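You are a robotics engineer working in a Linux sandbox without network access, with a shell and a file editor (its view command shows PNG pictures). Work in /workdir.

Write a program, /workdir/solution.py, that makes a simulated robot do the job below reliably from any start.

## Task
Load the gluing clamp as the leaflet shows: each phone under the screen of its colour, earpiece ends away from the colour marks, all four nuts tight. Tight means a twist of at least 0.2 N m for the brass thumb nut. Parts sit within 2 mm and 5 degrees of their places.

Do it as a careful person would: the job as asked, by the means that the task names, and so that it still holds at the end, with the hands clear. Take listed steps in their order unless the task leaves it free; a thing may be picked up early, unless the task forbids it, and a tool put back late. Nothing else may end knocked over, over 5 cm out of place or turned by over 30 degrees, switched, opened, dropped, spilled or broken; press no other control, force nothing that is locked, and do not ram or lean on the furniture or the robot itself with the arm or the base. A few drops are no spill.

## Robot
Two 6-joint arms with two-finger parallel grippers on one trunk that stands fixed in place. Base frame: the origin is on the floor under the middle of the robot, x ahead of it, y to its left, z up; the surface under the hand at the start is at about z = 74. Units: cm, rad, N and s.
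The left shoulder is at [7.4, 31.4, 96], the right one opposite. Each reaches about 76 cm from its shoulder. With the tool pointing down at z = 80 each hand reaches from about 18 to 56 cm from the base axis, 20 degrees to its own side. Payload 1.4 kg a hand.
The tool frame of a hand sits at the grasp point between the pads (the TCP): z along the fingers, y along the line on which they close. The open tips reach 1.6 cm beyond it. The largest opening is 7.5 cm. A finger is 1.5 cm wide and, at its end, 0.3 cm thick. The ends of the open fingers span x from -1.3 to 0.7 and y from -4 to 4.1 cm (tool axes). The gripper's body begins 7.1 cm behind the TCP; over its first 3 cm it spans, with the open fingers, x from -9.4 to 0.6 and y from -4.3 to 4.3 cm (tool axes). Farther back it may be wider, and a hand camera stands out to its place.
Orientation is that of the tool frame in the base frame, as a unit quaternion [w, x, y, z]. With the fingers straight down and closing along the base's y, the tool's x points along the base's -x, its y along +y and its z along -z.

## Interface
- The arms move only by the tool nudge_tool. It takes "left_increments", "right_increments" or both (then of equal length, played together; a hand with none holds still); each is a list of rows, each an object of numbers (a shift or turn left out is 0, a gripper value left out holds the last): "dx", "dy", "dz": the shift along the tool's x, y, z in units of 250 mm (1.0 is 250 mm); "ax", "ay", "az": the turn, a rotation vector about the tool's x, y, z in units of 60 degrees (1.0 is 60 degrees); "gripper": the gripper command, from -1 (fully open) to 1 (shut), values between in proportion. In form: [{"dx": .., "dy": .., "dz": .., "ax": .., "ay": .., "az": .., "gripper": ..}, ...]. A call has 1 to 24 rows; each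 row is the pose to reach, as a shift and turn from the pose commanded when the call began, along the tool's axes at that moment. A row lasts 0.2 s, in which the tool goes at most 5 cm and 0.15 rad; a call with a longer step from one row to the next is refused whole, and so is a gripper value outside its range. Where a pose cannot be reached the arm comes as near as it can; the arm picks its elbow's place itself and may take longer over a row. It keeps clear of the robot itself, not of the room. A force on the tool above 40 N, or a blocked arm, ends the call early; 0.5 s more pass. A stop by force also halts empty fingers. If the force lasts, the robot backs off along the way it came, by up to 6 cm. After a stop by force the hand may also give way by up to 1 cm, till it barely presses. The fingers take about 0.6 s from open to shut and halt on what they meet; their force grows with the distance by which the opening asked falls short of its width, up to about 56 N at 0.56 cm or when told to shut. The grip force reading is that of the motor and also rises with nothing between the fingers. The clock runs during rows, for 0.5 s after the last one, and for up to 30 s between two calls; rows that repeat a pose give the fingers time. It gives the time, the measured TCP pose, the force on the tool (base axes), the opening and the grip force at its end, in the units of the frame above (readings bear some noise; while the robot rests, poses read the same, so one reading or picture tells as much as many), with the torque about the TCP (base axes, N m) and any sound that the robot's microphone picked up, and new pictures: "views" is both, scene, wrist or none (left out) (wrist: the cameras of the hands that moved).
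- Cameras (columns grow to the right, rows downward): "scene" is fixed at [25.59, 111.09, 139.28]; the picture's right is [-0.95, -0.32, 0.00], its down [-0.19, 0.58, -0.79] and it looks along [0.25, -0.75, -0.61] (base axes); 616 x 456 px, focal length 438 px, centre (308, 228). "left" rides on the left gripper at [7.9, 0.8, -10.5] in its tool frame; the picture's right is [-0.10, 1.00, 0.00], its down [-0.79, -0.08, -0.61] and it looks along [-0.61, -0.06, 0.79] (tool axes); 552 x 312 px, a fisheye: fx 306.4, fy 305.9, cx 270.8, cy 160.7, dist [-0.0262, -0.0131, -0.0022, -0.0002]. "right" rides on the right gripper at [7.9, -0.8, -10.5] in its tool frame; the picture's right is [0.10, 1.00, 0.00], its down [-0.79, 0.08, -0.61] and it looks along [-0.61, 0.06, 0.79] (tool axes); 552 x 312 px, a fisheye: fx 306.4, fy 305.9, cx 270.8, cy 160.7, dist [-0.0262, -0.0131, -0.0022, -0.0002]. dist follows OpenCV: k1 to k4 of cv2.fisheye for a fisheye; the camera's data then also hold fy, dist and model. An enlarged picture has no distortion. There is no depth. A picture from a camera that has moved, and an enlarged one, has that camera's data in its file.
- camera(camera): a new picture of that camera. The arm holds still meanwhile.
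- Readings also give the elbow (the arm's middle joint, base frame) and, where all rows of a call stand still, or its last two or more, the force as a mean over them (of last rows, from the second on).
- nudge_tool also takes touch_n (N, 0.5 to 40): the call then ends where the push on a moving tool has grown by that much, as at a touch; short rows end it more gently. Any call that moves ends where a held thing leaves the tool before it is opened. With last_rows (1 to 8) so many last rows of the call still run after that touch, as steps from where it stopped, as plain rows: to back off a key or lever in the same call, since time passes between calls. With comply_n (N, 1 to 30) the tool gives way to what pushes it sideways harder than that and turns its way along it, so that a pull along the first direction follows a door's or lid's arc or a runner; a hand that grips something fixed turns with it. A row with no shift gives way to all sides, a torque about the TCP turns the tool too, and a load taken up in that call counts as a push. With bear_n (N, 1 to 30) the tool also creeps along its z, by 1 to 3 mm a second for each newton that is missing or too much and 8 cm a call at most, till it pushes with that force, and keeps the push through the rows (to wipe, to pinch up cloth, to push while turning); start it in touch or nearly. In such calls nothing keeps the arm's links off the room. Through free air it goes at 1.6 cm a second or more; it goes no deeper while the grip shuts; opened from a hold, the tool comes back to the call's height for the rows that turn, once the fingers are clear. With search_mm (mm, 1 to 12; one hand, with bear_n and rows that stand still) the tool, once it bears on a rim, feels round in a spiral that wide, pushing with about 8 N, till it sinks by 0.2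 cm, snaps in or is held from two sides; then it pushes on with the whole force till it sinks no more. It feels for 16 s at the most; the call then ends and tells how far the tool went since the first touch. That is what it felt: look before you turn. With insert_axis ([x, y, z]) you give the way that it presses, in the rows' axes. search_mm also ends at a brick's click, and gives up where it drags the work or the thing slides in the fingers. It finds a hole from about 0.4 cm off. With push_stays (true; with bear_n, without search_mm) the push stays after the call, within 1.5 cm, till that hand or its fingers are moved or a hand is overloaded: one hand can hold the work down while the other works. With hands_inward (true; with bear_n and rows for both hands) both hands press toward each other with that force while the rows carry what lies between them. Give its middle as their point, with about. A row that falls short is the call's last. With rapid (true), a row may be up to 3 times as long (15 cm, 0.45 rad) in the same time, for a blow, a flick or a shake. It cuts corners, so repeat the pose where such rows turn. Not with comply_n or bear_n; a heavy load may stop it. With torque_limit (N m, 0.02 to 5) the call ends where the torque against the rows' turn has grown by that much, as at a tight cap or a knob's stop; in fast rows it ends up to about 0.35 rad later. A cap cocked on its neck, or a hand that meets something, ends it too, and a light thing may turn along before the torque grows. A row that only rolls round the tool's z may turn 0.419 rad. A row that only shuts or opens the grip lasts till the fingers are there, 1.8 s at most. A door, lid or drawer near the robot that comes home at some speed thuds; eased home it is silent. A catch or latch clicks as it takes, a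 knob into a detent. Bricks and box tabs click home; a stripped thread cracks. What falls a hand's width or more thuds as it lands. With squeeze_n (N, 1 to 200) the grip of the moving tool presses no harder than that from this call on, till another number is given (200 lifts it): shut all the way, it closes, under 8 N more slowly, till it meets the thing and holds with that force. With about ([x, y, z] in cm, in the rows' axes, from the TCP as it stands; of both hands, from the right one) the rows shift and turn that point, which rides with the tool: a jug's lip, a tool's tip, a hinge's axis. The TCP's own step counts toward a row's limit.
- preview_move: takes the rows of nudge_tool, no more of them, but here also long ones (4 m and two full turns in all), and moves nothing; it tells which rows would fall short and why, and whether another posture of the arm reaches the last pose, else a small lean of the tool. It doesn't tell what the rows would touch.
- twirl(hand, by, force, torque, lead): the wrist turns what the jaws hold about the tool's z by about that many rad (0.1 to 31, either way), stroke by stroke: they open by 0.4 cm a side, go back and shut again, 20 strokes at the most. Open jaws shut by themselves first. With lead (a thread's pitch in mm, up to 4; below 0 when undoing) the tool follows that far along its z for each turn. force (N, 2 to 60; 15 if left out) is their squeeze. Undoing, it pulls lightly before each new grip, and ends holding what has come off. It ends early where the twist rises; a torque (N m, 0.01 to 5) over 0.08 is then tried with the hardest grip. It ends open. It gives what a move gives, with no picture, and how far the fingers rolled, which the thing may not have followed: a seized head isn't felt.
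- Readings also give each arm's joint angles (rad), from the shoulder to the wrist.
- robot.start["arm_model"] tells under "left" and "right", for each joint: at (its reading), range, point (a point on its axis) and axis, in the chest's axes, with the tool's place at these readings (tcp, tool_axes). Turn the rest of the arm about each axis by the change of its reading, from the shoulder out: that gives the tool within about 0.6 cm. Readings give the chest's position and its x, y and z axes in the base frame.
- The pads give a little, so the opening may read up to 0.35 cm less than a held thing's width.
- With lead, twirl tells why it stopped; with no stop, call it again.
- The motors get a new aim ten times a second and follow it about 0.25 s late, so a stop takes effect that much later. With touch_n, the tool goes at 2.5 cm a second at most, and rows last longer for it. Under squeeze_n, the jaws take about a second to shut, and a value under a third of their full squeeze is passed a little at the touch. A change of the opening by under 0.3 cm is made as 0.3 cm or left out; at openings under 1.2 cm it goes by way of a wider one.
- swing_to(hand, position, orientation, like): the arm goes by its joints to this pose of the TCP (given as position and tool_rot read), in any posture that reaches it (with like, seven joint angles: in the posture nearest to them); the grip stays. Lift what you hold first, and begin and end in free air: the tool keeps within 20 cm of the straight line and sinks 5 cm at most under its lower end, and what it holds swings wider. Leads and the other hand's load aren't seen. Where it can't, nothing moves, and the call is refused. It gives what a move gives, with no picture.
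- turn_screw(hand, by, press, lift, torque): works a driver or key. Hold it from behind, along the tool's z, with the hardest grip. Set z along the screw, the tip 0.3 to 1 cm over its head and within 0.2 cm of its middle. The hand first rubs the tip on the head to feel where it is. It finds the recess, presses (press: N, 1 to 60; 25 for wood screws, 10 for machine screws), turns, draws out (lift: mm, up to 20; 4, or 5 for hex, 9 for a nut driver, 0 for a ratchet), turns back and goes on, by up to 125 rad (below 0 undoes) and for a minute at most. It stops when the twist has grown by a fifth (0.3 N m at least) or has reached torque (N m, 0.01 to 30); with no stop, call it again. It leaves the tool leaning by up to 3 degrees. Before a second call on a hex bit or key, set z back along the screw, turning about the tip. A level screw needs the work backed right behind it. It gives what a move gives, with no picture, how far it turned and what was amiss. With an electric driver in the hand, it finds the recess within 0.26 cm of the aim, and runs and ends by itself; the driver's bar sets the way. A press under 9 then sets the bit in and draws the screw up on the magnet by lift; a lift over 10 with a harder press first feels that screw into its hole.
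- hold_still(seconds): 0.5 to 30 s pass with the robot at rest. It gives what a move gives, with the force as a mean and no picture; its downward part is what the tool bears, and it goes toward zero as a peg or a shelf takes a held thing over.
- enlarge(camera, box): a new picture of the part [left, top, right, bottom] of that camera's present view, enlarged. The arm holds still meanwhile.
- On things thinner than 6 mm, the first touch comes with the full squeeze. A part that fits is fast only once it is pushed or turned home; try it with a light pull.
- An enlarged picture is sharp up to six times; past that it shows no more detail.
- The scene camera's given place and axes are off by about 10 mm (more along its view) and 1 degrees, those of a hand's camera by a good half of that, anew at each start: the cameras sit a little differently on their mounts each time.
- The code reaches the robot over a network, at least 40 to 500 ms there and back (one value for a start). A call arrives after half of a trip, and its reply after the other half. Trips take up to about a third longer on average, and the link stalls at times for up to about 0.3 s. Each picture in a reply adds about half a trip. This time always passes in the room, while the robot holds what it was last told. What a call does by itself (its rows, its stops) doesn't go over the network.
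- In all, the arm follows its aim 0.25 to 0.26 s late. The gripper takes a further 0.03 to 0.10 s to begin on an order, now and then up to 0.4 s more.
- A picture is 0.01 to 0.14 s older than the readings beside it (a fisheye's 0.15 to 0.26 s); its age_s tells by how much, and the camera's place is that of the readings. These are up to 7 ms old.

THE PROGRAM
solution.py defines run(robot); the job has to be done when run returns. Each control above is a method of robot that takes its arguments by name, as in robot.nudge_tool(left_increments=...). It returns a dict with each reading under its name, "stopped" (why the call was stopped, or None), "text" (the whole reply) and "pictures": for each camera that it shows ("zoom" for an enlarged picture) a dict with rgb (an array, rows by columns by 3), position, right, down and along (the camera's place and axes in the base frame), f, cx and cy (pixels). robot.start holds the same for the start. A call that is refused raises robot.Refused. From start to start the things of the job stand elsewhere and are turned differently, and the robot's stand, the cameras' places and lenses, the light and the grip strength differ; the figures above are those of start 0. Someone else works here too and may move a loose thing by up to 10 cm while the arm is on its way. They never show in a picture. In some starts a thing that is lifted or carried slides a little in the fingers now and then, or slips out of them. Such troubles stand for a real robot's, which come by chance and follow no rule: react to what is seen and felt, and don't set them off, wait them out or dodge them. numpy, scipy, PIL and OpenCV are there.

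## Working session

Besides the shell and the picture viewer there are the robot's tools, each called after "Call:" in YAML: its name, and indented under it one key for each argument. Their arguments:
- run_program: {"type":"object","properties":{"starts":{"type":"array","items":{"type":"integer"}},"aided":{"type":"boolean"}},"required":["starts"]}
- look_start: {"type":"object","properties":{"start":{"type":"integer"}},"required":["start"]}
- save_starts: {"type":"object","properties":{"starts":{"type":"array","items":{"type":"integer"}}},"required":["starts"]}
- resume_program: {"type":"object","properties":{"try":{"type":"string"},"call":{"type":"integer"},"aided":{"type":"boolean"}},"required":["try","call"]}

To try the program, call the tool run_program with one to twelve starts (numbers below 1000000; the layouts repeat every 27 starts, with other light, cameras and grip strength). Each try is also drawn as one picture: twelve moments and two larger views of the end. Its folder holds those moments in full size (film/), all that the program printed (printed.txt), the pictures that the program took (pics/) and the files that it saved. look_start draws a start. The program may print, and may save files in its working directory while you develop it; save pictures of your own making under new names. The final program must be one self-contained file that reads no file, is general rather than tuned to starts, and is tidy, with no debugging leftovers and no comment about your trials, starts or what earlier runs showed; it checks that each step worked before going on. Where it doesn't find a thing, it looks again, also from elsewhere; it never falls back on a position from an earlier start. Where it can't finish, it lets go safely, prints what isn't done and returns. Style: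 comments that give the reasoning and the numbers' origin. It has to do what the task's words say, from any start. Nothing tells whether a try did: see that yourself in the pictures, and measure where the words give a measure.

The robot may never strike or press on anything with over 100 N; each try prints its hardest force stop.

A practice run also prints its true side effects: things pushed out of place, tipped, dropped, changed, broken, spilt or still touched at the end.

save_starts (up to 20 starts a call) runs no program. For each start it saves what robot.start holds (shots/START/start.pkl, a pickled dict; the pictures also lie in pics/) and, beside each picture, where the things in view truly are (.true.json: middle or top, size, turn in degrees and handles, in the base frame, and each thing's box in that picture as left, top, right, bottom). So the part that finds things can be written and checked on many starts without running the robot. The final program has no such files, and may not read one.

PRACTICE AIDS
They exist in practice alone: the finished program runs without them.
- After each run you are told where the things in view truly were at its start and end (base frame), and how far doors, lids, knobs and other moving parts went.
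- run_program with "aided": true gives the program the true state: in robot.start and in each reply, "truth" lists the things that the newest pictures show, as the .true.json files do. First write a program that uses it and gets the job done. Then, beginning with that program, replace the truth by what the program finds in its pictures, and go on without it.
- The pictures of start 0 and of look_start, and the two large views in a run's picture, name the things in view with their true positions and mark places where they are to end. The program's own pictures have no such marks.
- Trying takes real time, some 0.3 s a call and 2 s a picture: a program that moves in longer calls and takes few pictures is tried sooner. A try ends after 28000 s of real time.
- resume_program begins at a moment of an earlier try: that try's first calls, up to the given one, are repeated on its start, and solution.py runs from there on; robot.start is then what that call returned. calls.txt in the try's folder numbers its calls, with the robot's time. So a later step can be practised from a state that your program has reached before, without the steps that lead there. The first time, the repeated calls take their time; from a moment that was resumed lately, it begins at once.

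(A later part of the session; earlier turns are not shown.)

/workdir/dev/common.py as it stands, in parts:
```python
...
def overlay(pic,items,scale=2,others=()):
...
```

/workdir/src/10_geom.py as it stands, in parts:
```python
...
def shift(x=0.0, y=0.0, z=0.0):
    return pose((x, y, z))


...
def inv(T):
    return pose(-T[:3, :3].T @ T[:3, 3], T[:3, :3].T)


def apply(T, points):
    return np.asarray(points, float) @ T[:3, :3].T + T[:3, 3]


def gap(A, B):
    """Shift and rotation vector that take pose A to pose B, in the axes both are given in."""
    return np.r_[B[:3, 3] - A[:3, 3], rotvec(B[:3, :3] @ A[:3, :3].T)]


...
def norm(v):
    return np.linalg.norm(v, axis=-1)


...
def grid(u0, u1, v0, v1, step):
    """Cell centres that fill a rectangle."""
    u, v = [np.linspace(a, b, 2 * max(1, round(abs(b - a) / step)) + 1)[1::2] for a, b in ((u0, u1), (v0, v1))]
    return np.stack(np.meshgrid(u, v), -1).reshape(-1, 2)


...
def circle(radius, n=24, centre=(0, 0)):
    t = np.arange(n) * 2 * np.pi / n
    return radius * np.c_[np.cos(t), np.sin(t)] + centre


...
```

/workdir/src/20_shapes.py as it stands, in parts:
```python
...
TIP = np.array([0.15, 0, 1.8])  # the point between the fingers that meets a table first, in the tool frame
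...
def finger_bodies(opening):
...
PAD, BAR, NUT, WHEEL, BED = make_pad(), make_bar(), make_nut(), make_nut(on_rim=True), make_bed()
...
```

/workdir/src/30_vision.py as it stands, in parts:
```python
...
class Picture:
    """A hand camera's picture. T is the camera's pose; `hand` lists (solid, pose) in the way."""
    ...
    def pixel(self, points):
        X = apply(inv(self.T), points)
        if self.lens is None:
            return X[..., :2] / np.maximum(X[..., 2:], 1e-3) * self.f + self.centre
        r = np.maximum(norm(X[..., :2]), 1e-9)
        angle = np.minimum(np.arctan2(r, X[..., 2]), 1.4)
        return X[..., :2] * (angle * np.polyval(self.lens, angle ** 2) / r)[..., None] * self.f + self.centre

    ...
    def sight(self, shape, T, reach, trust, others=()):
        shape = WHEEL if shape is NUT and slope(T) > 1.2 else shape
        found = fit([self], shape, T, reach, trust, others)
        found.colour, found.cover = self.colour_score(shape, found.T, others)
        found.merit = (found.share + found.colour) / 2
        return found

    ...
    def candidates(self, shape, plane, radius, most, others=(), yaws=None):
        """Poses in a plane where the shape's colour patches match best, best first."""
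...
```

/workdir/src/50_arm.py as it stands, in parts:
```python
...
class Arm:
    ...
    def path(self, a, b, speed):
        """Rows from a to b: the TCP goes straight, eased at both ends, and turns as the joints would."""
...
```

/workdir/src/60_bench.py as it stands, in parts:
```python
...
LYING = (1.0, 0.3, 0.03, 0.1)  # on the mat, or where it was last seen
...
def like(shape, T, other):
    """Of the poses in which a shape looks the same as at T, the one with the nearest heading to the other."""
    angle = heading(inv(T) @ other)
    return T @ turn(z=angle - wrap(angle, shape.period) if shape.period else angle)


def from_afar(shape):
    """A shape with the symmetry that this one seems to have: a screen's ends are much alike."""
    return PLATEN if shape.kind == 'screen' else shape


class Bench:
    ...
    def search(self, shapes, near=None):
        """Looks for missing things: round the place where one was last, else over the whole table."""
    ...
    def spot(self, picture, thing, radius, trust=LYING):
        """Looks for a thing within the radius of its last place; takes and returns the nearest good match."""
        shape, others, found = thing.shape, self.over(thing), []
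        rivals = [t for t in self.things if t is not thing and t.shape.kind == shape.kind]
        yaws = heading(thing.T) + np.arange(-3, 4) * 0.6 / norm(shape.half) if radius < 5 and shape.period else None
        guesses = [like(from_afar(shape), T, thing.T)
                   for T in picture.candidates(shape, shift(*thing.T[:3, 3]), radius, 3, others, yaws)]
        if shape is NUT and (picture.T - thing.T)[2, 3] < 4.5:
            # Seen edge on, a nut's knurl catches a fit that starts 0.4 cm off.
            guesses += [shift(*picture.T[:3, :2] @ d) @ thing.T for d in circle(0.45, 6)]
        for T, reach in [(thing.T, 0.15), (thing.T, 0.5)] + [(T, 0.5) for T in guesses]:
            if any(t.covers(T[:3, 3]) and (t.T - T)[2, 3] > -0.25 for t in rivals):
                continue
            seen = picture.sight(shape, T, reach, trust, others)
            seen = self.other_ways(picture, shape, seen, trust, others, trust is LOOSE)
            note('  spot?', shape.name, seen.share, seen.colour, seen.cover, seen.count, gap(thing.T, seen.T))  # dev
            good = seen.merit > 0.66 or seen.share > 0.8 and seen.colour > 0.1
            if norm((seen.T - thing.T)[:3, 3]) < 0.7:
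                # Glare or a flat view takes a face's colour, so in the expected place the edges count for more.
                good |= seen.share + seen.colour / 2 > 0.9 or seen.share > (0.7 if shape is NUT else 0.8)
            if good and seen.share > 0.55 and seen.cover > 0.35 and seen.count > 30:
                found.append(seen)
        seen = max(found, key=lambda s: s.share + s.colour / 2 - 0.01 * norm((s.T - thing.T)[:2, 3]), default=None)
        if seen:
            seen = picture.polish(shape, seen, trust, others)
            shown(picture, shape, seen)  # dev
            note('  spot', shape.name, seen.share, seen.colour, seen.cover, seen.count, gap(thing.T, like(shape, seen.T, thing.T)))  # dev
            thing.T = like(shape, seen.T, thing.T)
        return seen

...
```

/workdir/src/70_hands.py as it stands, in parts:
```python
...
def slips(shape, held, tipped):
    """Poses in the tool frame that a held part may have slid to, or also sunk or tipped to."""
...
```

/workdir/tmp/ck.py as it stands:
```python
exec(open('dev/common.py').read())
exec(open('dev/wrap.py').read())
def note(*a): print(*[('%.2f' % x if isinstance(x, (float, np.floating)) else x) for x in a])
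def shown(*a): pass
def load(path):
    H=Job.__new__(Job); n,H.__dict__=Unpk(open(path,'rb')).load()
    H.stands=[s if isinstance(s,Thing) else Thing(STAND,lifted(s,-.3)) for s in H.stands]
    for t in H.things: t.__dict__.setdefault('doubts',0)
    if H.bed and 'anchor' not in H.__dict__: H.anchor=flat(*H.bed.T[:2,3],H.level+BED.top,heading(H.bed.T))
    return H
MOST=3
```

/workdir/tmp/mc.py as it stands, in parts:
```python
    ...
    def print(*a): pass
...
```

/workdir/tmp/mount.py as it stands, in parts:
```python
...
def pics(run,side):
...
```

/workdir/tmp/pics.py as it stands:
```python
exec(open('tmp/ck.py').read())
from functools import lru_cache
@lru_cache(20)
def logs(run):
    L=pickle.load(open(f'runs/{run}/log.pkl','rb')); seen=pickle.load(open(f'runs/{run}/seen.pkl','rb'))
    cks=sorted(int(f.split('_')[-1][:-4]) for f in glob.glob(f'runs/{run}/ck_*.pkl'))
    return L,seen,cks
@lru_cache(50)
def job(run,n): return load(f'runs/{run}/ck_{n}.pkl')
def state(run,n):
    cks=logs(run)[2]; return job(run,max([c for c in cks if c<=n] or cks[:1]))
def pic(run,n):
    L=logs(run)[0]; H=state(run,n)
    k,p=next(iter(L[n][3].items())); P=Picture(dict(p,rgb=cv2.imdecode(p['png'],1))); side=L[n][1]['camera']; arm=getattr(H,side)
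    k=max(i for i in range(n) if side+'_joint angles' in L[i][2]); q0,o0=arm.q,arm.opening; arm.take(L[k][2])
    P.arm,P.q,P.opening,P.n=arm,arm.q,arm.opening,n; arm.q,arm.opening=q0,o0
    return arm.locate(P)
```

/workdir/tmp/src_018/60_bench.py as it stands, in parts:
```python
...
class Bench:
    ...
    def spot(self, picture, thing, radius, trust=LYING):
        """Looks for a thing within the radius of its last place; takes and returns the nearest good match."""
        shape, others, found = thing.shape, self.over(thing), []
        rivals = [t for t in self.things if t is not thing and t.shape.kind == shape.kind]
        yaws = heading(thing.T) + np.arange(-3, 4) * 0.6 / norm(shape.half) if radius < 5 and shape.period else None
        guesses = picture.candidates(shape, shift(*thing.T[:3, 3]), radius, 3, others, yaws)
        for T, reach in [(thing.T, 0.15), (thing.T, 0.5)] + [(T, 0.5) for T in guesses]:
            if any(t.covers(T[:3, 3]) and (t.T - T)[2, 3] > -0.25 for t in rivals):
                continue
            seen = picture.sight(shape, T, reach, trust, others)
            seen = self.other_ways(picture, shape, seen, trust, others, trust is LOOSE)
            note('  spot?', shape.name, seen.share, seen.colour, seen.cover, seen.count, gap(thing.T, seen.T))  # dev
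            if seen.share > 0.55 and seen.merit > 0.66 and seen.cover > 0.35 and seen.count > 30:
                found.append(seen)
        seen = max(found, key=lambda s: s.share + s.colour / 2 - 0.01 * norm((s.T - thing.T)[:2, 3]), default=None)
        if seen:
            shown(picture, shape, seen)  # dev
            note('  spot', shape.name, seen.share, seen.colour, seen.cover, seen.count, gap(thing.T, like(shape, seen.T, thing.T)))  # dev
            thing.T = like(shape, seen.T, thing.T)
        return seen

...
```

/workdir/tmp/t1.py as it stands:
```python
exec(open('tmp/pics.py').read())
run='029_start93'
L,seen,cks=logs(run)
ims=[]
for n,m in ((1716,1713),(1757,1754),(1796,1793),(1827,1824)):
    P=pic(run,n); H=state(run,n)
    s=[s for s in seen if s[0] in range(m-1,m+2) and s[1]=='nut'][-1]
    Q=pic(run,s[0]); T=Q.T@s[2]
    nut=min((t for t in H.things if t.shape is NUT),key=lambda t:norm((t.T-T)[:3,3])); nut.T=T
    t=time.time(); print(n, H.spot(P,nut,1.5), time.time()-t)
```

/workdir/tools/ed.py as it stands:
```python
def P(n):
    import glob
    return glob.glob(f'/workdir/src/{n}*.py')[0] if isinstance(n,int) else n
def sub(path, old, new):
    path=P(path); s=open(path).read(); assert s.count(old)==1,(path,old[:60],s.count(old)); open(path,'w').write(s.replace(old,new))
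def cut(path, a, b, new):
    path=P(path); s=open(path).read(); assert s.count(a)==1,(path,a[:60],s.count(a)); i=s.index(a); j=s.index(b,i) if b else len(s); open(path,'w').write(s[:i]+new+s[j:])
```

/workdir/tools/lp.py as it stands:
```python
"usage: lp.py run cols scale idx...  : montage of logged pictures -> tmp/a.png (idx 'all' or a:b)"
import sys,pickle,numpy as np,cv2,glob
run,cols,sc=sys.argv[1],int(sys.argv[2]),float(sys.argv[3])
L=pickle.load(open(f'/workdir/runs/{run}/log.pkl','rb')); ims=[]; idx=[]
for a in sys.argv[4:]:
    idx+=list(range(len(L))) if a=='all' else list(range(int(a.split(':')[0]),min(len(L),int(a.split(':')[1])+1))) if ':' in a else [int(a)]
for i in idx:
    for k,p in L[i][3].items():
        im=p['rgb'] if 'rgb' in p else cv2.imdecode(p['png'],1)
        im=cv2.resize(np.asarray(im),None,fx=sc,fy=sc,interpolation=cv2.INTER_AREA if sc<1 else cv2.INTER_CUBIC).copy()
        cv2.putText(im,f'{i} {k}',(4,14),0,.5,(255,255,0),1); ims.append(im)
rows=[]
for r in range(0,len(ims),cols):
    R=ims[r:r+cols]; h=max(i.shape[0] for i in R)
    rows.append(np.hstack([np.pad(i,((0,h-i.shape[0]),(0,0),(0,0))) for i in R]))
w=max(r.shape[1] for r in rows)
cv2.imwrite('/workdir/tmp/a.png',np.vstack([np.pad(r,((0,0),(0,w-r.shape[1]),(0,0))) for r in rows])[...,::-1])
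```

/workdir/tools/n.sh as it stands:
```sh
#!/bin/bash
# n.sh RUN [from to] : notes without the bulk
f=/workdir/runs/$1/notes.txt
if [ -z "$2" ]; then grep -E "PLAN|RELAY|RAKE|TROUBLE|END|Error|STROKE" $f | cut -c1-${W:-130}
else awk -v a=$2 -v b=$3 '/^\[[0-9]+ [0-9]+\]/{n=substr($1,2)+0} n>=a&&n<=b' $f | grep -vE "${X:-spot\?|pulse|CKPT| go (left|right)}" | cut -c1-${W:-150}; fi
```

```bash
cd /workdir; grep -n "def grid" -A6 src/10_geom.py; python3 - <<'E'
import sys; sys.path.insert(0,'tools')
from ed import *
sub(60,"""            # Seen edge on, a nut's knurl catches a fit that starts 0.4 cm off.
            guesses += [shift(*picture.T[:3, :2] @ d) @ thing.T for d in circle(0.45, 6)]
        for T, reach in [(thing.T, 0.15), (thing.T, 0.5)] + [(T, 0.5) for T in guesses]:
""","""            # Seen edge on, a nut's knurl catches a fit that starts 0.4 cm off.
            starts = [shift(*picture.T[:3, :2] @ d) @ thing.T for d in grid(-0.8, 0.8, -0.5, 0.5, 0.33)]
            tries.append((max((picture.sight(NUT, T, 0.2, trust) for T in starts), key=lambda s: s.share).T, 0.15))
        for T, reach in tries:
""")
sub(60,"""        guesses = [like(from_afar(shape), T, thing.T)
                   for T in picture.candidates(shape, shift(*thing.T[:3, 3]), radius, 3, others, yaws)]
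""","""        guesses = picture.candidates(shape, shift(*thing.T[:3, 3]), radius, 3, others, yaws)
        tries = [(thing.T, 0.15), (thing.T, 0.5)] + [(like(from_afar(shape), T, thing.T), 0.5) for T in guesses]
""")
E
timeout 300 python3 tmp/t1.py
```

```text
94:def grid(u0, u1, v0, v1, step):
95-    """Cell centres that fill a rectangle."""
96-    u, v = [np.linspace(a, b, 2 * max(1, round(abs(b - a) / step)) + 1)[1::2] for a, b in ((u0, u1), (v0, v1))]
97-    return np.stack(np.meshgrid(u, v), -1).reshape(-1, 2)
98-
99-
100-def frame(a, b, width, step):
  spot? nut 0.48 0.56 0.79 34 [-0.13  0.01 -0.35  0.45  0.51 -0.01]
  spot? nut 0.47 0.48 0.90 36 [-0.50 -0.10 -0.10 -0.01  0.51 -0.01]
  spot? nut 0.58 0.47 0.94 55 [ 0.40  0.39  0.06 -0.10  0.09  0.00]
  spot? nut 0.66 0.42 0.95 37 [-1.66  0.44  0.31 -0.03  0.12  0.00]
  spot? nut 0.96 -0.16 0.94 119 [ 0.03  0.40  0.28 -0.00 -0.01 -0.01]
  spot nut 0.96 -0.16 0.94 119 [ 0.03  0.40  0.28 -0.00 -0.01  0.00]
1716 <__main__.Sighting object at 0x7f7eb6a1a050> 0.631514310836792
  spot? nut 0.47 0.52 0.90 55 [-1.57  0.15 -0.24  0.55 -0.39 -0.31]
  spot? nut 0.41 0.49 0.97 42 [-0.36  0.10 -0.04 -0.37  0.39 -0.28]
  spot? nut 0.57 0.40 0.97 58 [ 0.42  0.46 -0.14 -0.32  0.40 -0.26]
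  spot? nut 0.90 0.22 0.96 115 [ 0.22  0.37  0.23 -0.01 -0.00 -0.01]
  spot? nut 0.89 0.22 0.96 114 [ 0.16  0.38  0.24 -0.01 -0.00 -0.01]
  spot nut 0.90 0.22 0.96 115 [ 0.22  0.37  0.23 -0.01 -0.00  0.00]
1757 <__main__.Sighting object at 0x7f7eb6a1b4d0> 0.7325952053070068
  spot? nut 0.60 0.44 0.97 61 [ 1.00 -0.36 -0.40  0.02  0.68 -0.27]
  spot? nut 0.63 0.39 0.96 64 [ 1.01 -0.38 -0.34  0.03  0.62 -0.28]
  spot? nut 0.58 0.33 0.94 59 [-0.08  0.14 -0.14  0.01  0.61 -0.28]
  spot? nut 0.53 0.38 0.98 54 [-0.74  0.45 -0.00 -0.04  0.59 -0.30]
  spot? nut 0.67 0.42 0.94 48 [-0.17  0.14  0.09  0.03  0.17 -0.32]
1796 None 0.7036402225494385
  spot? nut 0.51 0.49 0.99 62 [-0.72  0.33 -0.12  0.19 -0.65 -0.34]
  spot? nut 0.58 0.39 0.98 42 [-1.12  0.69  0.24 -0.03  0.10 -0.34]
  spot? nut 0.58 0.42 0.97 59 [-0.80  0.44 -0.03 -0.05  0.45 -0.32]
  spot? nut 0.55 0.53 0.97 58 [-1.44  0.73  0.19  0.03  0.00  0.01]
  spot? nut 0.87 -0.19 0.95 115 [-0.02  0.06  0.29 -0.00 -0.00 -0.00]
  spot nut 0.87 -0.19 0.95 115 [-0.02  0.06  0.29 -0.00 -0.00  0.00]
1827 <__main__.Sighting object at 0x7f7eb6a2d150> 0.7071957588195801
```

```bash
cd /workdir; cat > tmp/t2.py <<'E'
exec(open('tmp/pics.py').read())
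run='029_start93'
L,seen,cks=logs(run)
n,m=1796,1793
P=pic(run,n); H=state(run,n)
s=[s for s in seen if s[0] in range(m-1,m+2) and s[1]=='nut'][-1]
Q=pic(run,s[0]); T=Q.T@s[2]
best=[]
for d in grid(-1.2,1.2,-0.8,0.8,0.2):
    f=P.sight(NUT,shift(*P.T[:3,:2]@d)@T,0.2,LYING); best.append((f.share,d,gap(T,f.T),f.T))
best.sort(key=lambda b:-b[0])
for b in best[:8]: print(b[:3])
im=overlay(P,[(NUT,best[0][3])],4); c=(P.pixel(T[:3,3])*4).astype(int); cv2.imwrite('tmp/a.png',im[c[1]-200:c[1]+200,c[0]-300:c[0]+300,::-1])
E
timeout 300 python3 tmp/t2.py
```

```text
(np.float64(0.8671875), array([0.50, 0.30]), array([ 0.25,  0.32,  0.25, -0.00, -0.01,  0.01]))
(np.float64(0.859375), array([0.30, 0.30]), array([ 0.26,  0.31,  0.25, -0.00, -0.01,  0.01]))
(np.float64(0.53125), array([0.10, 0.30]), array([-0.05,  0.14,  0.30, -0.03, -0.00, -0.00]))
(np.float64(0.515625), array([0.30, 0.50]), array([ 0.56,  0.15,  0.34, -0.01,  0.01,  0.02]))
(np.float64(0.46875), array([ 0.50, -0.10]), array([-0.05,  0.39,  0.03, -0.00, -0.02, -0.01]))
(np.float64(0.46875), array([0.30, 0.10]), array([ 0.65,  0.10,  0.02, -0.00, -0.02,  0.01]))
(np.float64(0.4609375), array([0.10, 0.50]), array([ 0.04,  0.11,  0.40, -0.01,  0.02,  0.01]))
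(np.float64(0.4453125), array([0.50, 0.50]), array([0.66, 0.21, 0.42, 0.02, 0.01, 0.00]))
```

```bash
cd /workdir; python3 - <<'E'
import sys; sys.path.insert(0,'tools')
from ed import *
sub(60,"grid(-0.8, 0.8, -0.5, 0.5, 0.33)","grid(-0.8, 0.8, -0.55, 0.55, 0.18)")
sub(60,"a nut's knurl catches a fit that starts 0.4 cm off.","a nut's knurl catches any fit that starts over 0.1 cm off.")
E
timeout 300 python3 tmp/t1.py | grep -v 'spot?'; W=190 X='hop|pulse| go |spot\?' tools/n.sh 029_start31 | grep -B1 -A1 TROUBLE
```

```text
  spot nut 0.96 -0.17 0.94 120 [ 0.02  0.41  0.28 -0.00 -0.01  0.00]
1716 <__main__.Sighting object at 0x7f94f8125fd0> 1.1478605270385742
  spot nut 0.90 0.22 0.96 115 [ 0.22  0.37  0.23 -0.01 -0.00  0.00]
1757 <__main__.Sighting object at 0x7f94f8127450> 1.245633602142334
  spot nut 0.85 0.13 0.94 109 [ 0.26  0.31  0.25  0.00 -0.01  0.00]
1796 <__main__.Sighting object at 0x7f94f8127750> 1.1738827228546143
  spot nut 0.88 -0.21 0.95 113 [ 0.00  0.03  0.29 -0.00 -0.00  0.00]
1827 <__main__.Sighting object at 0x7f94f81385d0> 1.1803181171417236
[672 1244] PLAN bar [39.41 20.88 75.11] to [3.60 0.00 3.52] hold [-1.43  0.00  0.82] 23.00 roll 4.79
[772 1445] TROUBLE the bed is not made out
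[787 1479] PLAN bar [39.39 22.07 75.25] to [3.60 0.00 3.52] hold [-3.43  0.00  0.82] 23.00 roll 6.60
```

```bash
cd /workdir; W=190 X='hop|pulse| go |spot\?' tools/n.sh 029_start31 672 860 | grep -v '  held' | head -120
```

```text
[672 1244] CKPT 672 4
[672 1244] far bar 4.44 4.79
[672 1244] direct cost 4.44
[672 1244] PLAN bar [39.41 20.88 75.11] to [3.60 0.00 3.52] hold [-1.43  0.00  0.82] 23.00 roll 4.79
[674 1248]   spot bar 0.99 1.00 0.56 156 [-0.01 -0.22  0.10 -0.01 -0.01 -0.01]
[676 1252]   spot bar 0.86 1.00 0.54 190 [-0.01 -0.06 -0.03 -0.01  0.01  0.00]
[679 1258] lower 2.32 5.56 [-1.29  0.32 -2.39  0.02  0.07 -0.00] [-3.0, 0.1, 3.6]
[680 1258]   spot bar 0.91 0.98 0.57 277 [-0.02  0.39  0.14  0.00  0.00 -0.00]
[680 1258] before grip 157.00 [-0.15 -0.36 -0.19  0.00  0.00  0.00]
[682 1261] gripped 2.13 55.20 [-0.04 -0.42 -0.11  0.00 -0.00  0.00]
[684 1263] carry at 83.86
[686 1268]   bed 0.76 364 [ 0.18  0.08 -0.06  0.00  0.01  0.00] [0.01 0.01 0.01] [ 0.18  0.08 -0.05 -0.01  0.01  0.00]
[686 1268] miss [-1.12 -0.33  1.72  0.13  0.09 -0.09]
[695 1287]   bed 0.83 311 [ 0.00 -0.19  0.06 -0.00 -0.00  0.00] [0.00 0.01 0.01] [ 0.00 -0.19  0.00 -0.02  0.01  0.00]
[695 1287] miss [-0.00  0.01 -1.44  0.46  0.08 -0.25]
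[704 1305]   bed 0.82 364 [ 0.07  0.03 -0.00 -0.00  0.00  0.00] [0.00 0.01 0.01] [ 0.07  0.03 -0.00 -0.02  0.01  0.00]
[704 1305] miss [-0.10 -0.23  0.84  0.63 -0.30 -0.37]
[713 1324]   bed 0.81 338 [-0.04 -0.07 -0.00  0.00  0.00 -0.00] [0.01 0.02 0.02] [-0.04 -0.07 -0.00 -0.02  0.01 -0.00]
[713 1324] miss [ 0.12 -0.05  2.07  0.72 -1.84  0.31]
[714 1327] lower 2.97 5.54 [-0.54  0.08 -2.20  0.01  0.04  0.00] [0.3, -0.7, 3.5]
[715 1332] wiggle 0.90 [ 0.28 -0.13 -0.03 -0.53 -0.36  0.02]
[716 1332]   bed 0.73 306 [-0.02 -0.07 -0.20 -0.00 -0.00  0.00] [0.00 0.01 0.01] [-0.02 -0.07 -0.20 -0.02  0.01  0.00]
[716 1332] miss [-0.11  0.10 -0.00  0.78  0.12  0.36]
[717 1335] lower 0.90 3.30 [ 0.03  0.04  0.02 -0.00 -0.00  0.00] [3.2, -0.6, 6.3]
[719 1342] wiggle 1.60 [-0.11 -0.20 -1.51 -1.00  0.92 -0.13]
[720 1342]   bed 0.81 327 [ 0.05  0.20  0.15  0.01 -0.00 -0.00] [0.00 0.01 0.01] [ 0.05  0.20 -0.05 -0.01  0.01  0.00]
[720 1342] miss [-0.24 -0.62 -1.46  6.15  1.51  0.93]
[722 1346]   bed 0.81 366 [-0.04 -0.01  0.12 -0.00  0.00  0.00] [0.01 0.01 0.01] [-0.04 -0.01  0.07 -0.02  0.01  0.00]
[722 1346] miss [-0.62 -0.57  1.31  6.37 -0.35  1.41]
[731 1365]   bed 0.84 336 [-0.03 -0.10 -0.07  0.00  0.00 -0.00] [0.00 0.01 0.01] [-0.03 -0.10  0.01 -0.02  0.01 -0.00]
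[731 1365] miss [0.15 0.70 0.46 1.09 1.05 0.02]
[734 1373]   bed 0.90 371 [ 0.03  0.15  0.21 -0.00 -0.01  0.00] [0.01 0.01 0.01] [ 0.03  0.15  0.22 -0.02  0.00  0.00]
[734 1373] miss [ 0.21 -1.31  0.64  0.15 -1.49 -0.15]
[743 1389]   bed 0.86 348 [-0.08 -0.12 -0.21 -0.00  0.00 -0.00] [0.01 0.01 0.01] [-0.08 -0.12  0.01 -0.02  0.01 -0.00]
[743 1389] miss [-0.01  0.16  1.14  0.48 -0.28  0.23]
[744 1391] lower 2.04 4.45 [-0.36  0.07 -1.44  0.00  0.03  0.00] [-6.4, -0.2, 1.6]
[745 1396] wiggle 0.90 [ 0.49 -0.08  0.03 -0.61 -0.77  0.11]
[746 1396]   bed 0.88 354 [-0.07 -0.05 -0.16  0.00  0.00 -0.00] [0.00 0.01 0.01] [-0.07 -0.05 -0.15 -0.02  0.01 -0.00]
[746 1396] miss [ 0.15  0.24 -0.11  1.24  0.70  0.35]
[747 1401] lower 0.90 3.21 [ 0.01 -0.03 -0.01 -0.00  0.00  0.00] [-3.8, 0.0, 3.1]
[749 1408] wiggle 1.60 [ 0.04  0.36 -1.27  0.66  0.94  0.51]
[750 1408]   bed 0.79 323 [-0.02 -0.08  0.09 -0.00 -0.00 -0.00] [0.01 0.02 0.01] [-0.02 -0.08 -0.06 -0.02  0.01 -0.00]
[750 1408] miss [ 0.23  0.11 -1.42  6.32  1.67  1.68]
[752 1412]   bed 0.82 322 [ 0.17  0.08  0.16 -0.00 -0.00  0.00] [0.01 0.02 0.01] [ 0.17  0.08  0.10 -0.02  0.00  0.00]
[752 1412] miss [-0.10 -0.20  1.26  6.24  1.50  1.78]
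[758 1422]   bed 0.85 313 [-0.10  0.09 -0.08  0.00  0.00 -0.00] [0.01 0.02 0.01] [-0.10  0.09  0.03 -0.01  0.01 -0.00]
[758 1422] miss [ 0.34  0.01  1.25 -0.29 -1.38 -0.02]
[767 1439]   bed 0.85 303 [ 0.01 -0.04 -0.01 -0.00  0.00 -0.00] [0.01 0.02 0.01] [ 0.01 -0.04  0.02 -0.01  0.01 -0.00]
[767 1439] miss [ 0.23  0.01  1.64 -0.03 -1.52  0.05]
[771 1445]   bed 0.00 0 [ 0.00  0.00 -0.02  0.01 -0.01 -0.00] [1.00 1.00 0.50] [0.00 0.00 0.00 0.00 0.00 0.00]
[772 1445]   bed 0.00 0 [ 0.00  0.00 -0.02  0.01 -0.01 -0.00] [1.00 1.00 0.50] [0.00 0.00 0.00 0.00 0.00 0.00]
[772 1445] TROUBLE the bed is not made out
[773 1450] carry at 87.31
[779 1464] lower 1.35 4.01 [-0.64  0.01 -1.07  0.00  0.03 -0.00] [-3.3, 0.7, 4.3]
[782 1467]   spot bar 0.83 0.72 0.59 288 [-0.12  1.13 -0.29 -0.01 -0.00  0.00]
[782 1467] set down [ 0.02  1.09 -0.07 -0.57 -0.12  0.41]
[785 1474] CKPT 785 4
[787 1479]   bed 0.83 778 [-0.09  0.08 -0.04  0.01 -0.00 -0.00] [0.01 0.01 0.01] [-0.09  0.08 -0.03 -0.00  0.01 -0.00]
[787 1479] INSPECT platen 0.70 0.76 0.68 54 [-0.10 -0.01  0.00  0.00  0.00  0.06]
[787 1479] INSPECT platen 0.81 0.77 0.62 68 [-0.04 -0.02 -0.00  0.01  0.00 -0.26]
[787 1479] INSPECT platen 0.89 0.64 0.80 93 [-0.10 -0.01  0.00 -0.00 -0.02 -0.06]
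[787 1479] CKPT 787 4
[787 1479] far bar 6.23 6.60
[787 1479] direct cost 6.23
[787 1479] PLAN bar [39.39 22.07 75.25] to [3.60 0.00 3.52] hold [-3.43  0.00  0.82] 23.00 roll 6.60
[789 1486]   spot bar 0.99 1.00 0.54 150 [ 0.08 -0.72  0.07  0.02 -0.01 -0.01]
[791 1490]   spot bar 0.81 1.00 0.52 193 [-0.06 -0.44 -0.18 -0.00  0.01 -0.00]
[793 1494] lower 2.34 5.51 [-1.32  0.31 -2.48  0.02  0.07 -0.00] [-1.9, 0.3, 2.5]
[794 1494]   spot bar 0.94 0.98 0.54 303 [ 0.03  0.55  0.18 -0.00 -0.00  0.00]
[794 1494] before grip 157.00 [-0.16 -0.66 -0.19 -0.02  0.01 -0.01]
[796 1497] gripped 2.13 55.00 [-0.07 -0.68 -0.14 -0.02  0.00 -0.01]
[798 1499] carry at 83.86
[800 1504]   bed 0.84 400 [ 0.05  0.17 -0.09  0.00  0.00  0.00] [0.01 0.01 0.01] [ 0.14  0.09 -0.07 -0.01  0.01  0.00]
[800 1504] miss [-0.99 -0.23  1.62  0.20  1.32 -0.29]
[806 1516]   bed 0.89 337 [-0.02 -0.27  0.04 -0.00  0.00 -0.00] [0.01 0.02 0.02] [-0.02 -0.27 -0.04 -0.02  0.01 -0.00]
[806 1516] miss [ 0.29  0.09  0.98  0.80 -2.02  0.04]
[809 1520]   bed 0.83 338 [-0.01  0.05 -0.01  0.00 -0.00  0.00] [0.01 0.02 0.02] [-0.01  0.05 -0.05 -0.02  0.01  0.00]
[809 1520] miss [ 0.19 -1.26  0.84  1.67 -1.49 -0.36]
[818 1536]   bed 0.83 337 [-0.00 -0.04  0.02 -0.00  0.00  0.00] [0.01 0.02 0.02] [-0.00 -0.04 -0.03 -0.02  0.01  0.00]
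[818 1536] miss [ 0.38  0.23  1.25  0.15 -0.78  0.05]
[819 1538] lower 2.15 4.62 [-0.52  0.12 -2.09  0.01  0.04  0.00] [-7.3, 0.8, -0.4]
[820 1538]   bed 0.81 310 [-0.09  0.05 -0.13  0.00 -0.00  0.00] [0.00 0.01 0.01] [-0.09  0.05 -0.16 -0.02  0.01  0.00]
[820 1538] miss [-0.07  1.65 -0.54  1.86  0.77  0.29]
[821 1543] lower 0.90 3.26 [-0.02  0.02 -0.65  0.00  0.01 -0.00] [-7.2, 0.8, 0.8]
[822 1543]   bed 0.85 335 [-0.00  0.01  0.02  0.00 -0.00 -0.00] [0.01 0.01 0.01] [-0.00  0.01 -0.15 -0.02  0.01 -0.00]
[822 1543] miss [-0.07  1.67 -0.89  4.67  0.80  0.46]
[823 1546] lower 0.90 3.26 [ 0.06  0.06 -0.37  0.00 -0.00  0.00] [-6.7, 1.0, 1.5]
[825 1552] wiggle 1.60 [ 0.76 -0.18  0.02 -1.13 -1.53  0.22]
[826 1552]   bed 0.87 312 [ 0.01 -0.10  0.00  0.00 -0.00 -0.00] [0.01 0.02 0.01] [ 0.01 -0.10 -0.14 -0.01  0.01 -0.00]
[826 1552] miss [ 0.69  0.63 -1.28  6.65  0.67  1.62]
[828 1556]   bed 0.80 287 [ 0.10 -0.01  0.16 -0.00 -0.00  0.00] [0.01 0.02 0.02] [ 0.10 -0.01  0.02 -0.02  0.01  0.00]
[828 1556] miss [ 0.85  0.85  1.74  6.41 -0.67  1.65]
[834 1567]   bed 0.82 297 [-0.07  0.16 -0.03  0.00 -0.00  0.00] [0.01 0.02 0.01] [ 0.03  0.15 -0.01 -0.02  0.01  0.00]
[834 1567] miss [ 0.26  0.19  0.74 -1.02  1.87  0.15]
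[840 1578]   bed 0.83 289 [ 0.01 -0.07  0.01  0.00 -0.00 -0.00] [0.01 0.02 0.02] [ 0.04  0.08 -0.00 -0.02  0.00  0.00]
[840 1578] miss [ 0.28  0.09  1.15  1.74 -3.58  0.02]
[847 1589]   bed 0.87 322 [ 0.03  0.10  0.00 -0.00  0.00  0.00] [0.01 0.02 0.02] [ 0.07  0.18  0.00 -0.02  0.01  0.00]
[847 1589] miss [ 0.14 -0.21  0.99 -0.03 -1.43 -0.12]
[848 1593] lower 1.89 4.34 [-0.25  0.00 -2.15  0.00  0.03 -0.00] [-3.8, 0.8, -0.6]
[849 1593]   bed 0.88 388 [-0.09  0.07 -0.14  0.00  0.00  0.00] [0.01 0.01 0.01] [-0.09  0.07 -0.14 -0.02  0.01  0.00]
[849 1593] miss [-0.02 -0.35 -0.97  0.65 -0.30 -0.22]
[850 1596] lower 0.73 3.09 [ 0.01 -0.05 -0.79 -0.00  0.01 -0.00] [-4.1, 0.9, -1.6]
[851 1596]   bed 0.85 386 [-0.02 -0.05  0.02 -0.00  0.00 -0.00] [0.01 0.01 0.01] [-0.02 -0.05 -0.12 -0.02  0.01  0.00]
[851 1596] miss [ 0.01 -0.36 -1.78  0.60 -0.04 -0.23]
[852 1598] lower 0.65 3.00 [ 0.00  0.01 -0.65  0.00  0.00  0.00] [-5.4, 0.0, 1.1]
[853 1598]   bed 0.84 389 [ 0.02  0.02 -0.03  0.00  0.00 -0.00] [0.01 0.01 0.01] [ 0.02  0.02 -0.14 -0.01  0.01 -0.00]
[853 1598] miss [-0.02 -0.33 -2.39  0.62 -0.34 -0.19]
[856 1602]   spot bar 0.90 0.84 0.55 309 [ 0.08  0.28  0.20 -0.00 -0.01 -0.00]
[856 1602]   bed 0.81 334 [ 0.04 -0.04  0.11 -0.00 -0.00 -0.00] [0.01 0.01 0.01] [ 0.04 -0.04 -0.03 -0.02  0.01 -0.00]
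[856 1602] CHECK bar [ 0.06  0.31  0.08  0.05 -0.12 -0.09]
[857 1605] CKPT 857 5
[859 1610]   bed 0.79 771 [ 0.05  0.05  0.17  0.02 -0.01 -0.00] [0.01 0.01 0.01] [ 0.05  0.05  0.14 -0.00  0.00 -0.00]
[859 1610] INSPECT platen 0.64 0.56 0.47 28 [-0.10 -0.04  0.00  0.00  0.00 -0.01]
[859 1610] INSPECT platen 0.83 0.70 0.50 50 [-0.12 -0.02 -0.00  0.01 -0.00 -0.07]
[859 1610] INSPECT platen 0.86 0.45 0.55 54 [-0.09 -0.01 -0.00  0.00  0.00 -0.04]
[859 1610] CKPT 859 5
[859 1610] direct cost 0.33
[859 1610] PLAN nut [34.55 17.07 75.58] to [ 3.60 13.30  5.70] hold [-0.87  0.00  0.62] 23.00 roll 0.00
```

```bash
cd /workdir; W=230 X='zzz' tools/n.sh 029_start31 758 774; python3 tools/lp.py 029_start31 3 0.8 767 771 772
```

```text
[758 1422]   held 0.69 0.69 144 [ 0.01  0.13  0.02 -0.00 -0.00  0.00] [0.01 0.27 0.02]
[758 1422]   bed 0.85 313 [-0.10  0.09 -0.08  0.00  0.00 -0.00] [0.01 0.02 0.01] [-0.10  0.09  0.03 -0.01  0.01 -0.00]
[758 1422] miss [ 0.34  0.01  1.25 -0.29 -1.38 -0.02]
[759 1425] pulse [ 0.00  0.00  0.00  0.00 -0.16  0.00] [ 0.02  0.04 -0.85  0.51 -0.09 -0.01]
[760 1427] pulse [ 0.00  0.00  0.00  0.23 -0.00  0.00] [-0.04 -0.09 -0.09  0.36 -0.01 -0.00]
[761 1430] hop [ 0.02 -0.06 -0.56  0.33  0.04 -0.08] [ 0.12 -0.01  0.31] [-0.06 -0.78 -1.22  0.26 -0.85  0.00] [0.43 1.46 0.73 0.57 0.93 0.72]
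[762 1432] pulse [0.00 0.00 0.00 0.14 0.00 0.00] [ 0.07 -0.17  0.13  0.23  0.01  0.03]
[763 1433] pulse [ 0.00  0.00  0.00 -0.18  0.25  0.00] [ 0.03  0.03 -0.87  0.03  0.06 -0.02]
[764 1436] hop [-0.03 -0.38  0.35 -0.07  0.04  0.12] [-0.04  0.04  0.18] [-0.05 -0.58 -1.40  0.29 -0.87 -0.06] [0.42 1.51 0.69 0.56 0.93 0.74]
[765 1438] pulse [ 0.00  0.00  0.00 -0.17 -0.12 -0.00] [ 0.10 -0.10 -0.65 -0.10 -0.08  0.06]
[766 1439] pulse [ 0.00  0.00  0.00  0.46  0.31 -0.00] [ 0.06 -0.09 -0.01  0.75  0.14  0.02]
[767 1439]   held 0.73 0.68 154 [-0.00  0.12  0.01 -0.00 -0.00 -0.00] [0.01 0.27 0.02]
[767 1439]   bed 0.85 303 [ 0.01 -0.04 -0.01 -0.00  0.00 -0.00] [0.01 0.02 0.01] [ 0.01 -0.04  0.02 -0.01  0.01 -0.00]
[767 1439] miss [ 0.23  0.01  1.64 -0.03 -1.52  0.05]
[768 1442] pulse [ 0.00  0.00  0.00 -0.42 -0.17 -0.00] [ 0.02  0.12  0.12 -0.15 -0.01  0.00]
[769 1444] pulse [ 0.00  0.00  0.00 -0.37 -0.00 -0.00] [ 0.02 -0.03  0.90 -0.73 -0.03  0.04]
[770 1445] pulse [ 0.00  0.00  0.00 -0.36 -0.00 -0.00] [ 0.03  0.00  0.06 -0.38  0.04  0.06]
[771 1445]   held 0.98 0.21 132 [-0.10 -0.10  0.45  0.25 -0.00  0.03] [0.02 0.29 0.12]
[771 1445]   bed 0.00 0 [ 0.00  0.00 -0.02  0.01 -0.01 -0.00] [1.00 1.00 0.50] [0.00 0.00 0.00 0.00 0.00 0.00]
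[772 1445]   bed 0.00 0 [ 0.00  0.00 -0.02  0.01 -0.01 -0.00] [1.00 1.00 0.50] [0.00 0.00 0.00 0.00 0.00 0.00]
[772 1445] TROUBLE the bed is not made out
[773 1450] go left [ 0.06  1.12  0.66  1.18  0.90 -1.45] miss [-0.01 -0.33 -0.92  0.83 -0.02 -0.01] [0.09 0.00 0.72]
[773 1450] carry at 87.31
[774 1454] go left [-0.02  0.61  2.05  0.50  0.64 -1.57] miss [-0.10 -0.25 -1.13  2.29 -0.58  0.18] [ 0.03 -0.08  0.58]
```

View /workdir/tmp/a.png

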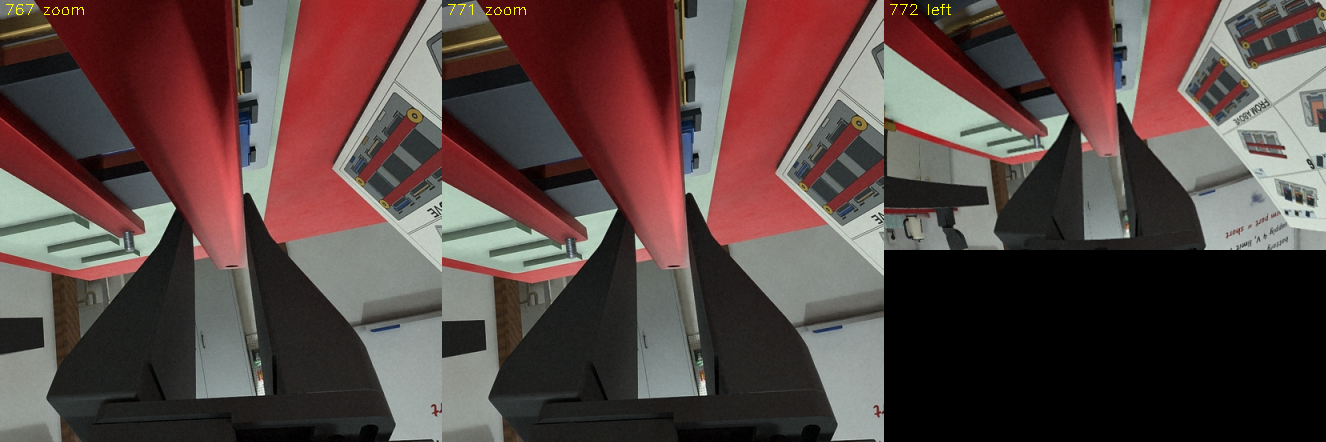

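```bash
cd /workdir; cat > tmp/t3.py <<'E'
import re,glob,numpy as np
for f in sorted(glob.glob('runs/02[89]_start*/notes.txt')):
    prev=None; kind=None
    for l in open(f):
        m=re.search(r'(PLAN|RELAY \w+) (\w+ ?\w*) \[',l)
        if m: kind=m.group(2); prev=None
        m=re.match(r'\[(\d+) \d+\]   held (\S+) (\S+) (\d+) \[(.*?)\]',l)
        if m:
            g=np.array(m.group(5).split(),float); cur=(float(m.group(2)),float(m.group(3)),int(m.group(4)))
            if prev and (np.linalg.norm(g[3:])>0.1 and kind!='nut' or np.linalg.norm(g[:3])>0.55): print(f[5:-10],m.group(1),kind,prev,cur,g)
            prev=cur
E
python3 tmp/t3.py
```

```text
028_start12 825 bar (0.9, 0.99, 180) (0.88, 0.61, 159) [ 0.01 -1.17 -0.05  0.02 -0.02 -0.  ]
028_start12 878 bar (0.76, 0.56, 156) (0.75, 0.91, 142) [ 0.02 -0.66 -0.   -0.    0.04  0.  ]
028_start12 890 bar (0.72, 0.91, 136) (0.82, 0.93, 177) [-0.05  1.06  0.19  0.05 -0.07  0.  ]
028_start12 1027 bar (0.7, 0.74, 149) (0.74, 0.81, 146) [ 0.08 -0.62 -0.02 -0.01  0.06 -0.  ]
028_start12 1029 bar (0.74, 0.81, 146) (0.74, 0.84, 163) [-0.15  1.2  -0.01  0.01 -0.05 -0.  ]
028_start12 1325 nut (0.95, 0.45, 81) (0.87, 0.4, 27) [ 0.59 -0.24 -0.15  0.09  0.17  0.  ]
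028_start13 600 bar (0.98, 0.91, 187) (0.94, 0.91, 181) [ 0.01 -0.66  0.1   0.04 -0.   -0.  ]
028_start13 604 bar (0.94, 0.91, 181) (0.9, 0.79, 184) [-0.02  1.21  0.27  0.05  0.    0.01]
028_start2 924 bar (0.84, 0.96, 167) (0.96, 0.99, 187) [-0.01 -0.64 -0.08  0.01 -0.01 -0.  ]
028_start2 942 bar (0.89, 0.99, 175) (0.88, 0.94, 178) [-0.03 -0.12  0.28  0.1  -0.    0.01]
028_start2 957 bar (0.75, 0.7, 152) (0.75, 0.59, 158) [ 0.    1.04  0.07  0.02 -0.01 -0.  ]
028_start2 979 bar (0.75, 0.52, 160) (0.83, 0.93, 174) [-0.   -0.73  0.02  0.   -0.02 -0.  ]
028_start6 706 bar (0.91, 1.0, 153) (0.96, 0.99, 161) [-0.02 -0.56 -0.02  0.01 -0.01 -0.  ]
028_start6 755 bar (0.73, 0.49, 142) (0.89, 0.95, 178) [-0.04 -1.12  0.01  0.01 -0.03  0.  ]
028_start9 587 bar (0.9, 1.0, 184) (0.97, 0.99, 191) [-0.02 -0.74 -0.02  0.02 -0.   -0.  ]
029_start28 565 bar (0.95, 0.99, 186) (0.96, 0.99, 182) [-0.06 -1.01 -0.06  0.02  0.01 -0.01]
029_start29 798 bar (0.83, 0.63, 167) (0.88, 0.85, 182) [ 0.03  0.7   0.14  0.02 -0.01 -0.  ]
029_start29 853 bar (0.92, 0.93, 172) (0.98, 0.92, 198) [-0.02  0.74  0.1  -0.01 -0.    0.  ]
029_start31 720 bar (0.92, 0.96, 184) (0.94, 0.81, 194) [-0.02 -0.42  0.25  0.12  0.01  0.01]
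029_start31 731 bar (0.96, 0.89, 197) (0.77, 0.62, 165) [-0.01  0.6  -0.    0.01  0.02 -0.  ]
029_start31 734 bar (0.77, 0.62, 165) (0.78, 0.84, 157) [ 0.02 -1.1   0.01  0.   -0.01 -0.  ]
029_start31 750 bar (0.78, 0.63, 159) (0.9, 0.8, 175) [ 0.01 -0.57  0.07  0.08  0.    0.01]
029_start31 771 bar (0.73, 0.68, 154) (0.98, 0.21, 132) [-0.1  -0.1   0.45  0.25 -0.    0.03]
029_start31 775 bar (0.98, 0.21, 132) (0.59, 0.33, 134) [ 0.08  0.7  -0.49 -0.16  0.    0.01]
029_start31 809 bar (0.9, 0.99, 194) (0.89, 0.98, 183) [ 0.01 -1.18 -0.02  0.02  0.   -0.  ]
029_start31 820 bar (0.87, 0.58, 180) (0.94, 0.97, 205) [-0.04  1.11  0.13  0.02 -0.01  0.  ]
029_start31 826 bar (0.92, 0.96, 209) (0.91, 0.92, 201) [-0.02 -1.03  0.04  0.05  0.03  0.01]
029_start35 718 bar (0.8, 0.47, 185) (0.96, 0.99, 221) [ 0.   -0.61  0.01  0.   -0.    0.  ]
029_start38 634 bar (0.94, 1.0, 153) (0.99, 0.99, 158) [-0.01 -0.59 -0.02  0.02  0.   -0.  ]
029_start39 750 bar (0.98, 0.98, 182) (0.87, 0.98, 153) [-0.01 -0.68  0.01  0.05 -0.01  0.  ]
029_start39 758 bar (0.95, 0.96, 169) (0.77, 0.91, 135) [ 0.02 -0.6   0.   -0.    0.04 -0.  ]
029_start39 767 bar (0.77, 0.91, 135) (0.83, 0.63, 150) [-0.03  1.12  0.06 -0.   -0.06 -0.  ]
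```

```bash
cd /workdir; cat > tmp/t4.py <<'E'
exec(open('tmp/pics.py').read())
import re
out=[]
for run in sys.argv[2:]:
    L,seen,cks=logs(run); seqs=[]; kind=None
    for l in open(f'runs/{run}/notes.txt'):
        m=re.search(r'(PLAN|RELAY \w+) (\w+ ?\w*) \[',l)
        if m: kind=m.group(2); seqs.append([])
        m=re.match(r'\[(\d+) \d+\]   held ',l)
        if m and kind=='bar': seqs[-1].append(int(m.group(1)))
    for seq in seqs:
        if len(seq)<3: continue
        rows=[]
        for n in seq:
            P=pic(run,n); s=[s for s in seen if s[0]==n and s[1]=='bar'][0]
            hand=P.hand[0][1]; held=inv(hand)@P.T@s[2]
            rows.append((n,P.rgb,P,hand,held))
        out.append((run,rows))
pickle.dump([(run,[(n,dict(rgb=P.rgb,f=P.f[0],fy=P.f[1],cx=P.centre[0],cy=P.centre[1]),P.T,P.mat,P.opening,hand,held) for n,_,P,hand,held in rows]) for run,rows in out],open(sys.argv[1],'wb'))
print(len(out),sum(len(r) for _,r in out))
E
(timeout 500 python3 tmp/t4.py tmp/bars_a.pkl $(ls runs | grep 028_) &  timeout 500 python3 tmp/t4.py tmp/bars_b.pkl $(ls runs | grep 029_ | grep -v -E 'start(32|66)$'); wait) 2>&1 | tail; ls -la tmp/bars_*
```

```text
21 227
25 307
-rw-r--r-- 1 agent agent 280830860 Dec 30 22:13 tmp/bars_a.pkl
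-rw-r--r-- 1 agent agent 207650471 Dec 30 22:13 tmp/bars_b.pkl
```

```bash
cd /workdir; cat > tmp/t5.py <<'E'
exec(open('tmp/ck.py').read())
D=pickle.load(open(f'tmp/bars_{sys.argv[1]}.pkl','rb')); out=[]
for run,rows in D:
    R=[]
    for n,d,T,mat,opening,hand,held in rows:
        P=Picture(d,T,mat,[(b,hand) for b in finger_bodies(opening)])
        C=[]
        centred=slips(BAR,held,False)[3]
        for u in np.arange(-1.8,1.9,0.3):
            s=P.sight(BAR,hand@centred@shift(u),0.3,(0.3,0.3,0.05,0.03))
            Hd=inv(hand)@s.T
            C.append((s.share,s.colour,s.count,apply(inv(Hd),TIP)[0],Hd))
        R.append((n,apply(inv(held),TIP)[0],C))
    out.append((run,R))
pickle.dump(out,open(f'tmp/barc_{sys.argv[1]}.pkl','wb'))
E
(timeout 550 python3 tmp/t5.py a & timeout 550 python3 tmp/t5.py b; wait) 2>&1 | tail
cat > tmp/t6.py <<'E'
import pickle,numpy as np
D=pickle.load(open('tmp/barc_a.pkl','rb'))+pickle.load(open('tmp/barc_b.pkl','rb'))
def ev(name,f,show=False):
    bad=tot=0; errs=[]
    for run,R in D:
        us=np.array([max(C,key=f)[3] if f else u for n,u,C in R]); e=us-np.median(us); errs+=list(e)
        if show and np.abs(e).max()>0.45: print(run,R[0][0],np.round(us,1))
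    errs=np.abs(errs); print(name,len(errs),(errs>0.3).sum(),(errs>0.45).sum(),(errs>0.8).sum(),np.median(errs).round(3))
ev('logged',None,True)
ev('share',lambda c:c[0])
ev('count',lambda c:c[2])
for k in (0.1,0.2,0.3,0.5,1): ev(f'share+{k}col',lambda c:c[0]+k*c[1])
for k in (0.1,0.2,0.3,0.5,1): ev(f'count/200+{k}col',lambda c:c[2]/200+k*c[1])
E
python3 tmp/t6.py
```

```text
028_start11 661 [-3.2 -2.8 -3.  -3.1 -2.6 -2.9 -3.  -3.1 -3.1 -3.2 -3.1 -3.2 -3.  -3.1
 -3.2 -3.2 -3.2 -3.1 -3.1 -3.1 -3.1 -3.2 -3.2 -3.2 -3.2 -3.2 -3.2 -3.2
 -3.  -3.1 -3.  -3.1 -3.2 -3.2 -3.2 -3.2 -3.2 -3.2 -3.2 -3.2 -3.2 -3.2
 -3.1 -3.1]
028_start12 823 [-2.6 -1.4 -1.4 -1.4 -1.4 -1.6 -2.  -1.9 -2.  -1.3 -1.3 -2.4 -2.4 -2.3
 -2.3 -2.2 -2.3 -2.3]
028_start12 982 [-1.2 -1.2 -1.2 -1.3 -1.3 -1.5 -1.6 -1.7 -1.9 -2.  -1.9 -1.3 -2.5 -2.5
 -2.5 -2.5 -2.6 -2.5 -2.6]
028_start13 576 [3.  2.9 2.8 2.8 2.7 2.1 3.4 3.4 2.9]
028_start2 915 [-3.1 -3.  -2.4 -2.4 -2.3 -2.3 -2.2 -2.2 -2.3 -2.4 -2.4 -3.5 -3.5 -3.6
 -3.6 -3.7 -2.9 -2.9 -2.8]
028_start6 734 [-2.  -2.1 -2.2 -2.3 -2.4 -1.3 -1.4 -1.6]
028_start9 584 [3.3 2.5 2.9 2.8 3.  3.1 3.1 3.1 3.1]
029_start28 563 [-3.  -2.  -2.2 -2.3 -2.3 -1.9 -1.9 -2.  -2.3]
029_start29 692 [-2.5 -2.5 -2.5 -2.7 -2.5 -2.5 -2.4 -2.4 -2.4 -2.6 -2.5 -2.4 -2.4 -2.3
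 -2.6 -2.  -2.2 -2.3 -2.3 -2.3 -2.2 -2.1 -2.2 -2.3 -2.4 -2.4 -2.3 -3.
 -3.1]
029_start31 684 [-2.3 -2.2 -2.2 -2.1 -2.  -1.9 -1.7 -1.6 -2.3 -1.2 -1.3 -1.3 -0.9 -1.
 -1.1 -1.2 -1.5 -2. ]
029_start31 798 [-4.6 -4.4 -4.3 -3.1 -3.3 -4.5 -4.5 -3.5 -3.8 -4.1 -4.2 -4.2 -4.1 -4.1
 -4.1]
029_start38 623 [-3.1 -3.1 -3.1 -2.5 -2.5 -2.5 -2.7 -2.7 -2.7 -2.6 -2.6 -2.6 -2.6 -2.6]
029_start39 724 [-2.  -2.  -1.9 -1.8 -1.8 -2.  -1.4 -1.4 -0.8 -1.9 -1.9 -1.9 -1.9 -1.9]
logged 534 106 57 5 0.068
share 534 164 102 23 0.157
count 534 165 103 45 0.164
share+0.1col 534 161 104 31 0.167
share+0.2col 534 162 105 35 0.172
share+0.3col 534 162 103 39 0.163
share+0.5col 534 165 109 42 0.157
share+1col 534 176 120 59 0.169
count/200+0.1col 534 177 99 48 0.19
count/200+0.2col 534 180 98 49 0.19
count/200+0.3col 534 180 106 53 0.187
count/200+0.5col 534 183 110 59 0.186
count/200+1col 534 192 128 67 0.195
```

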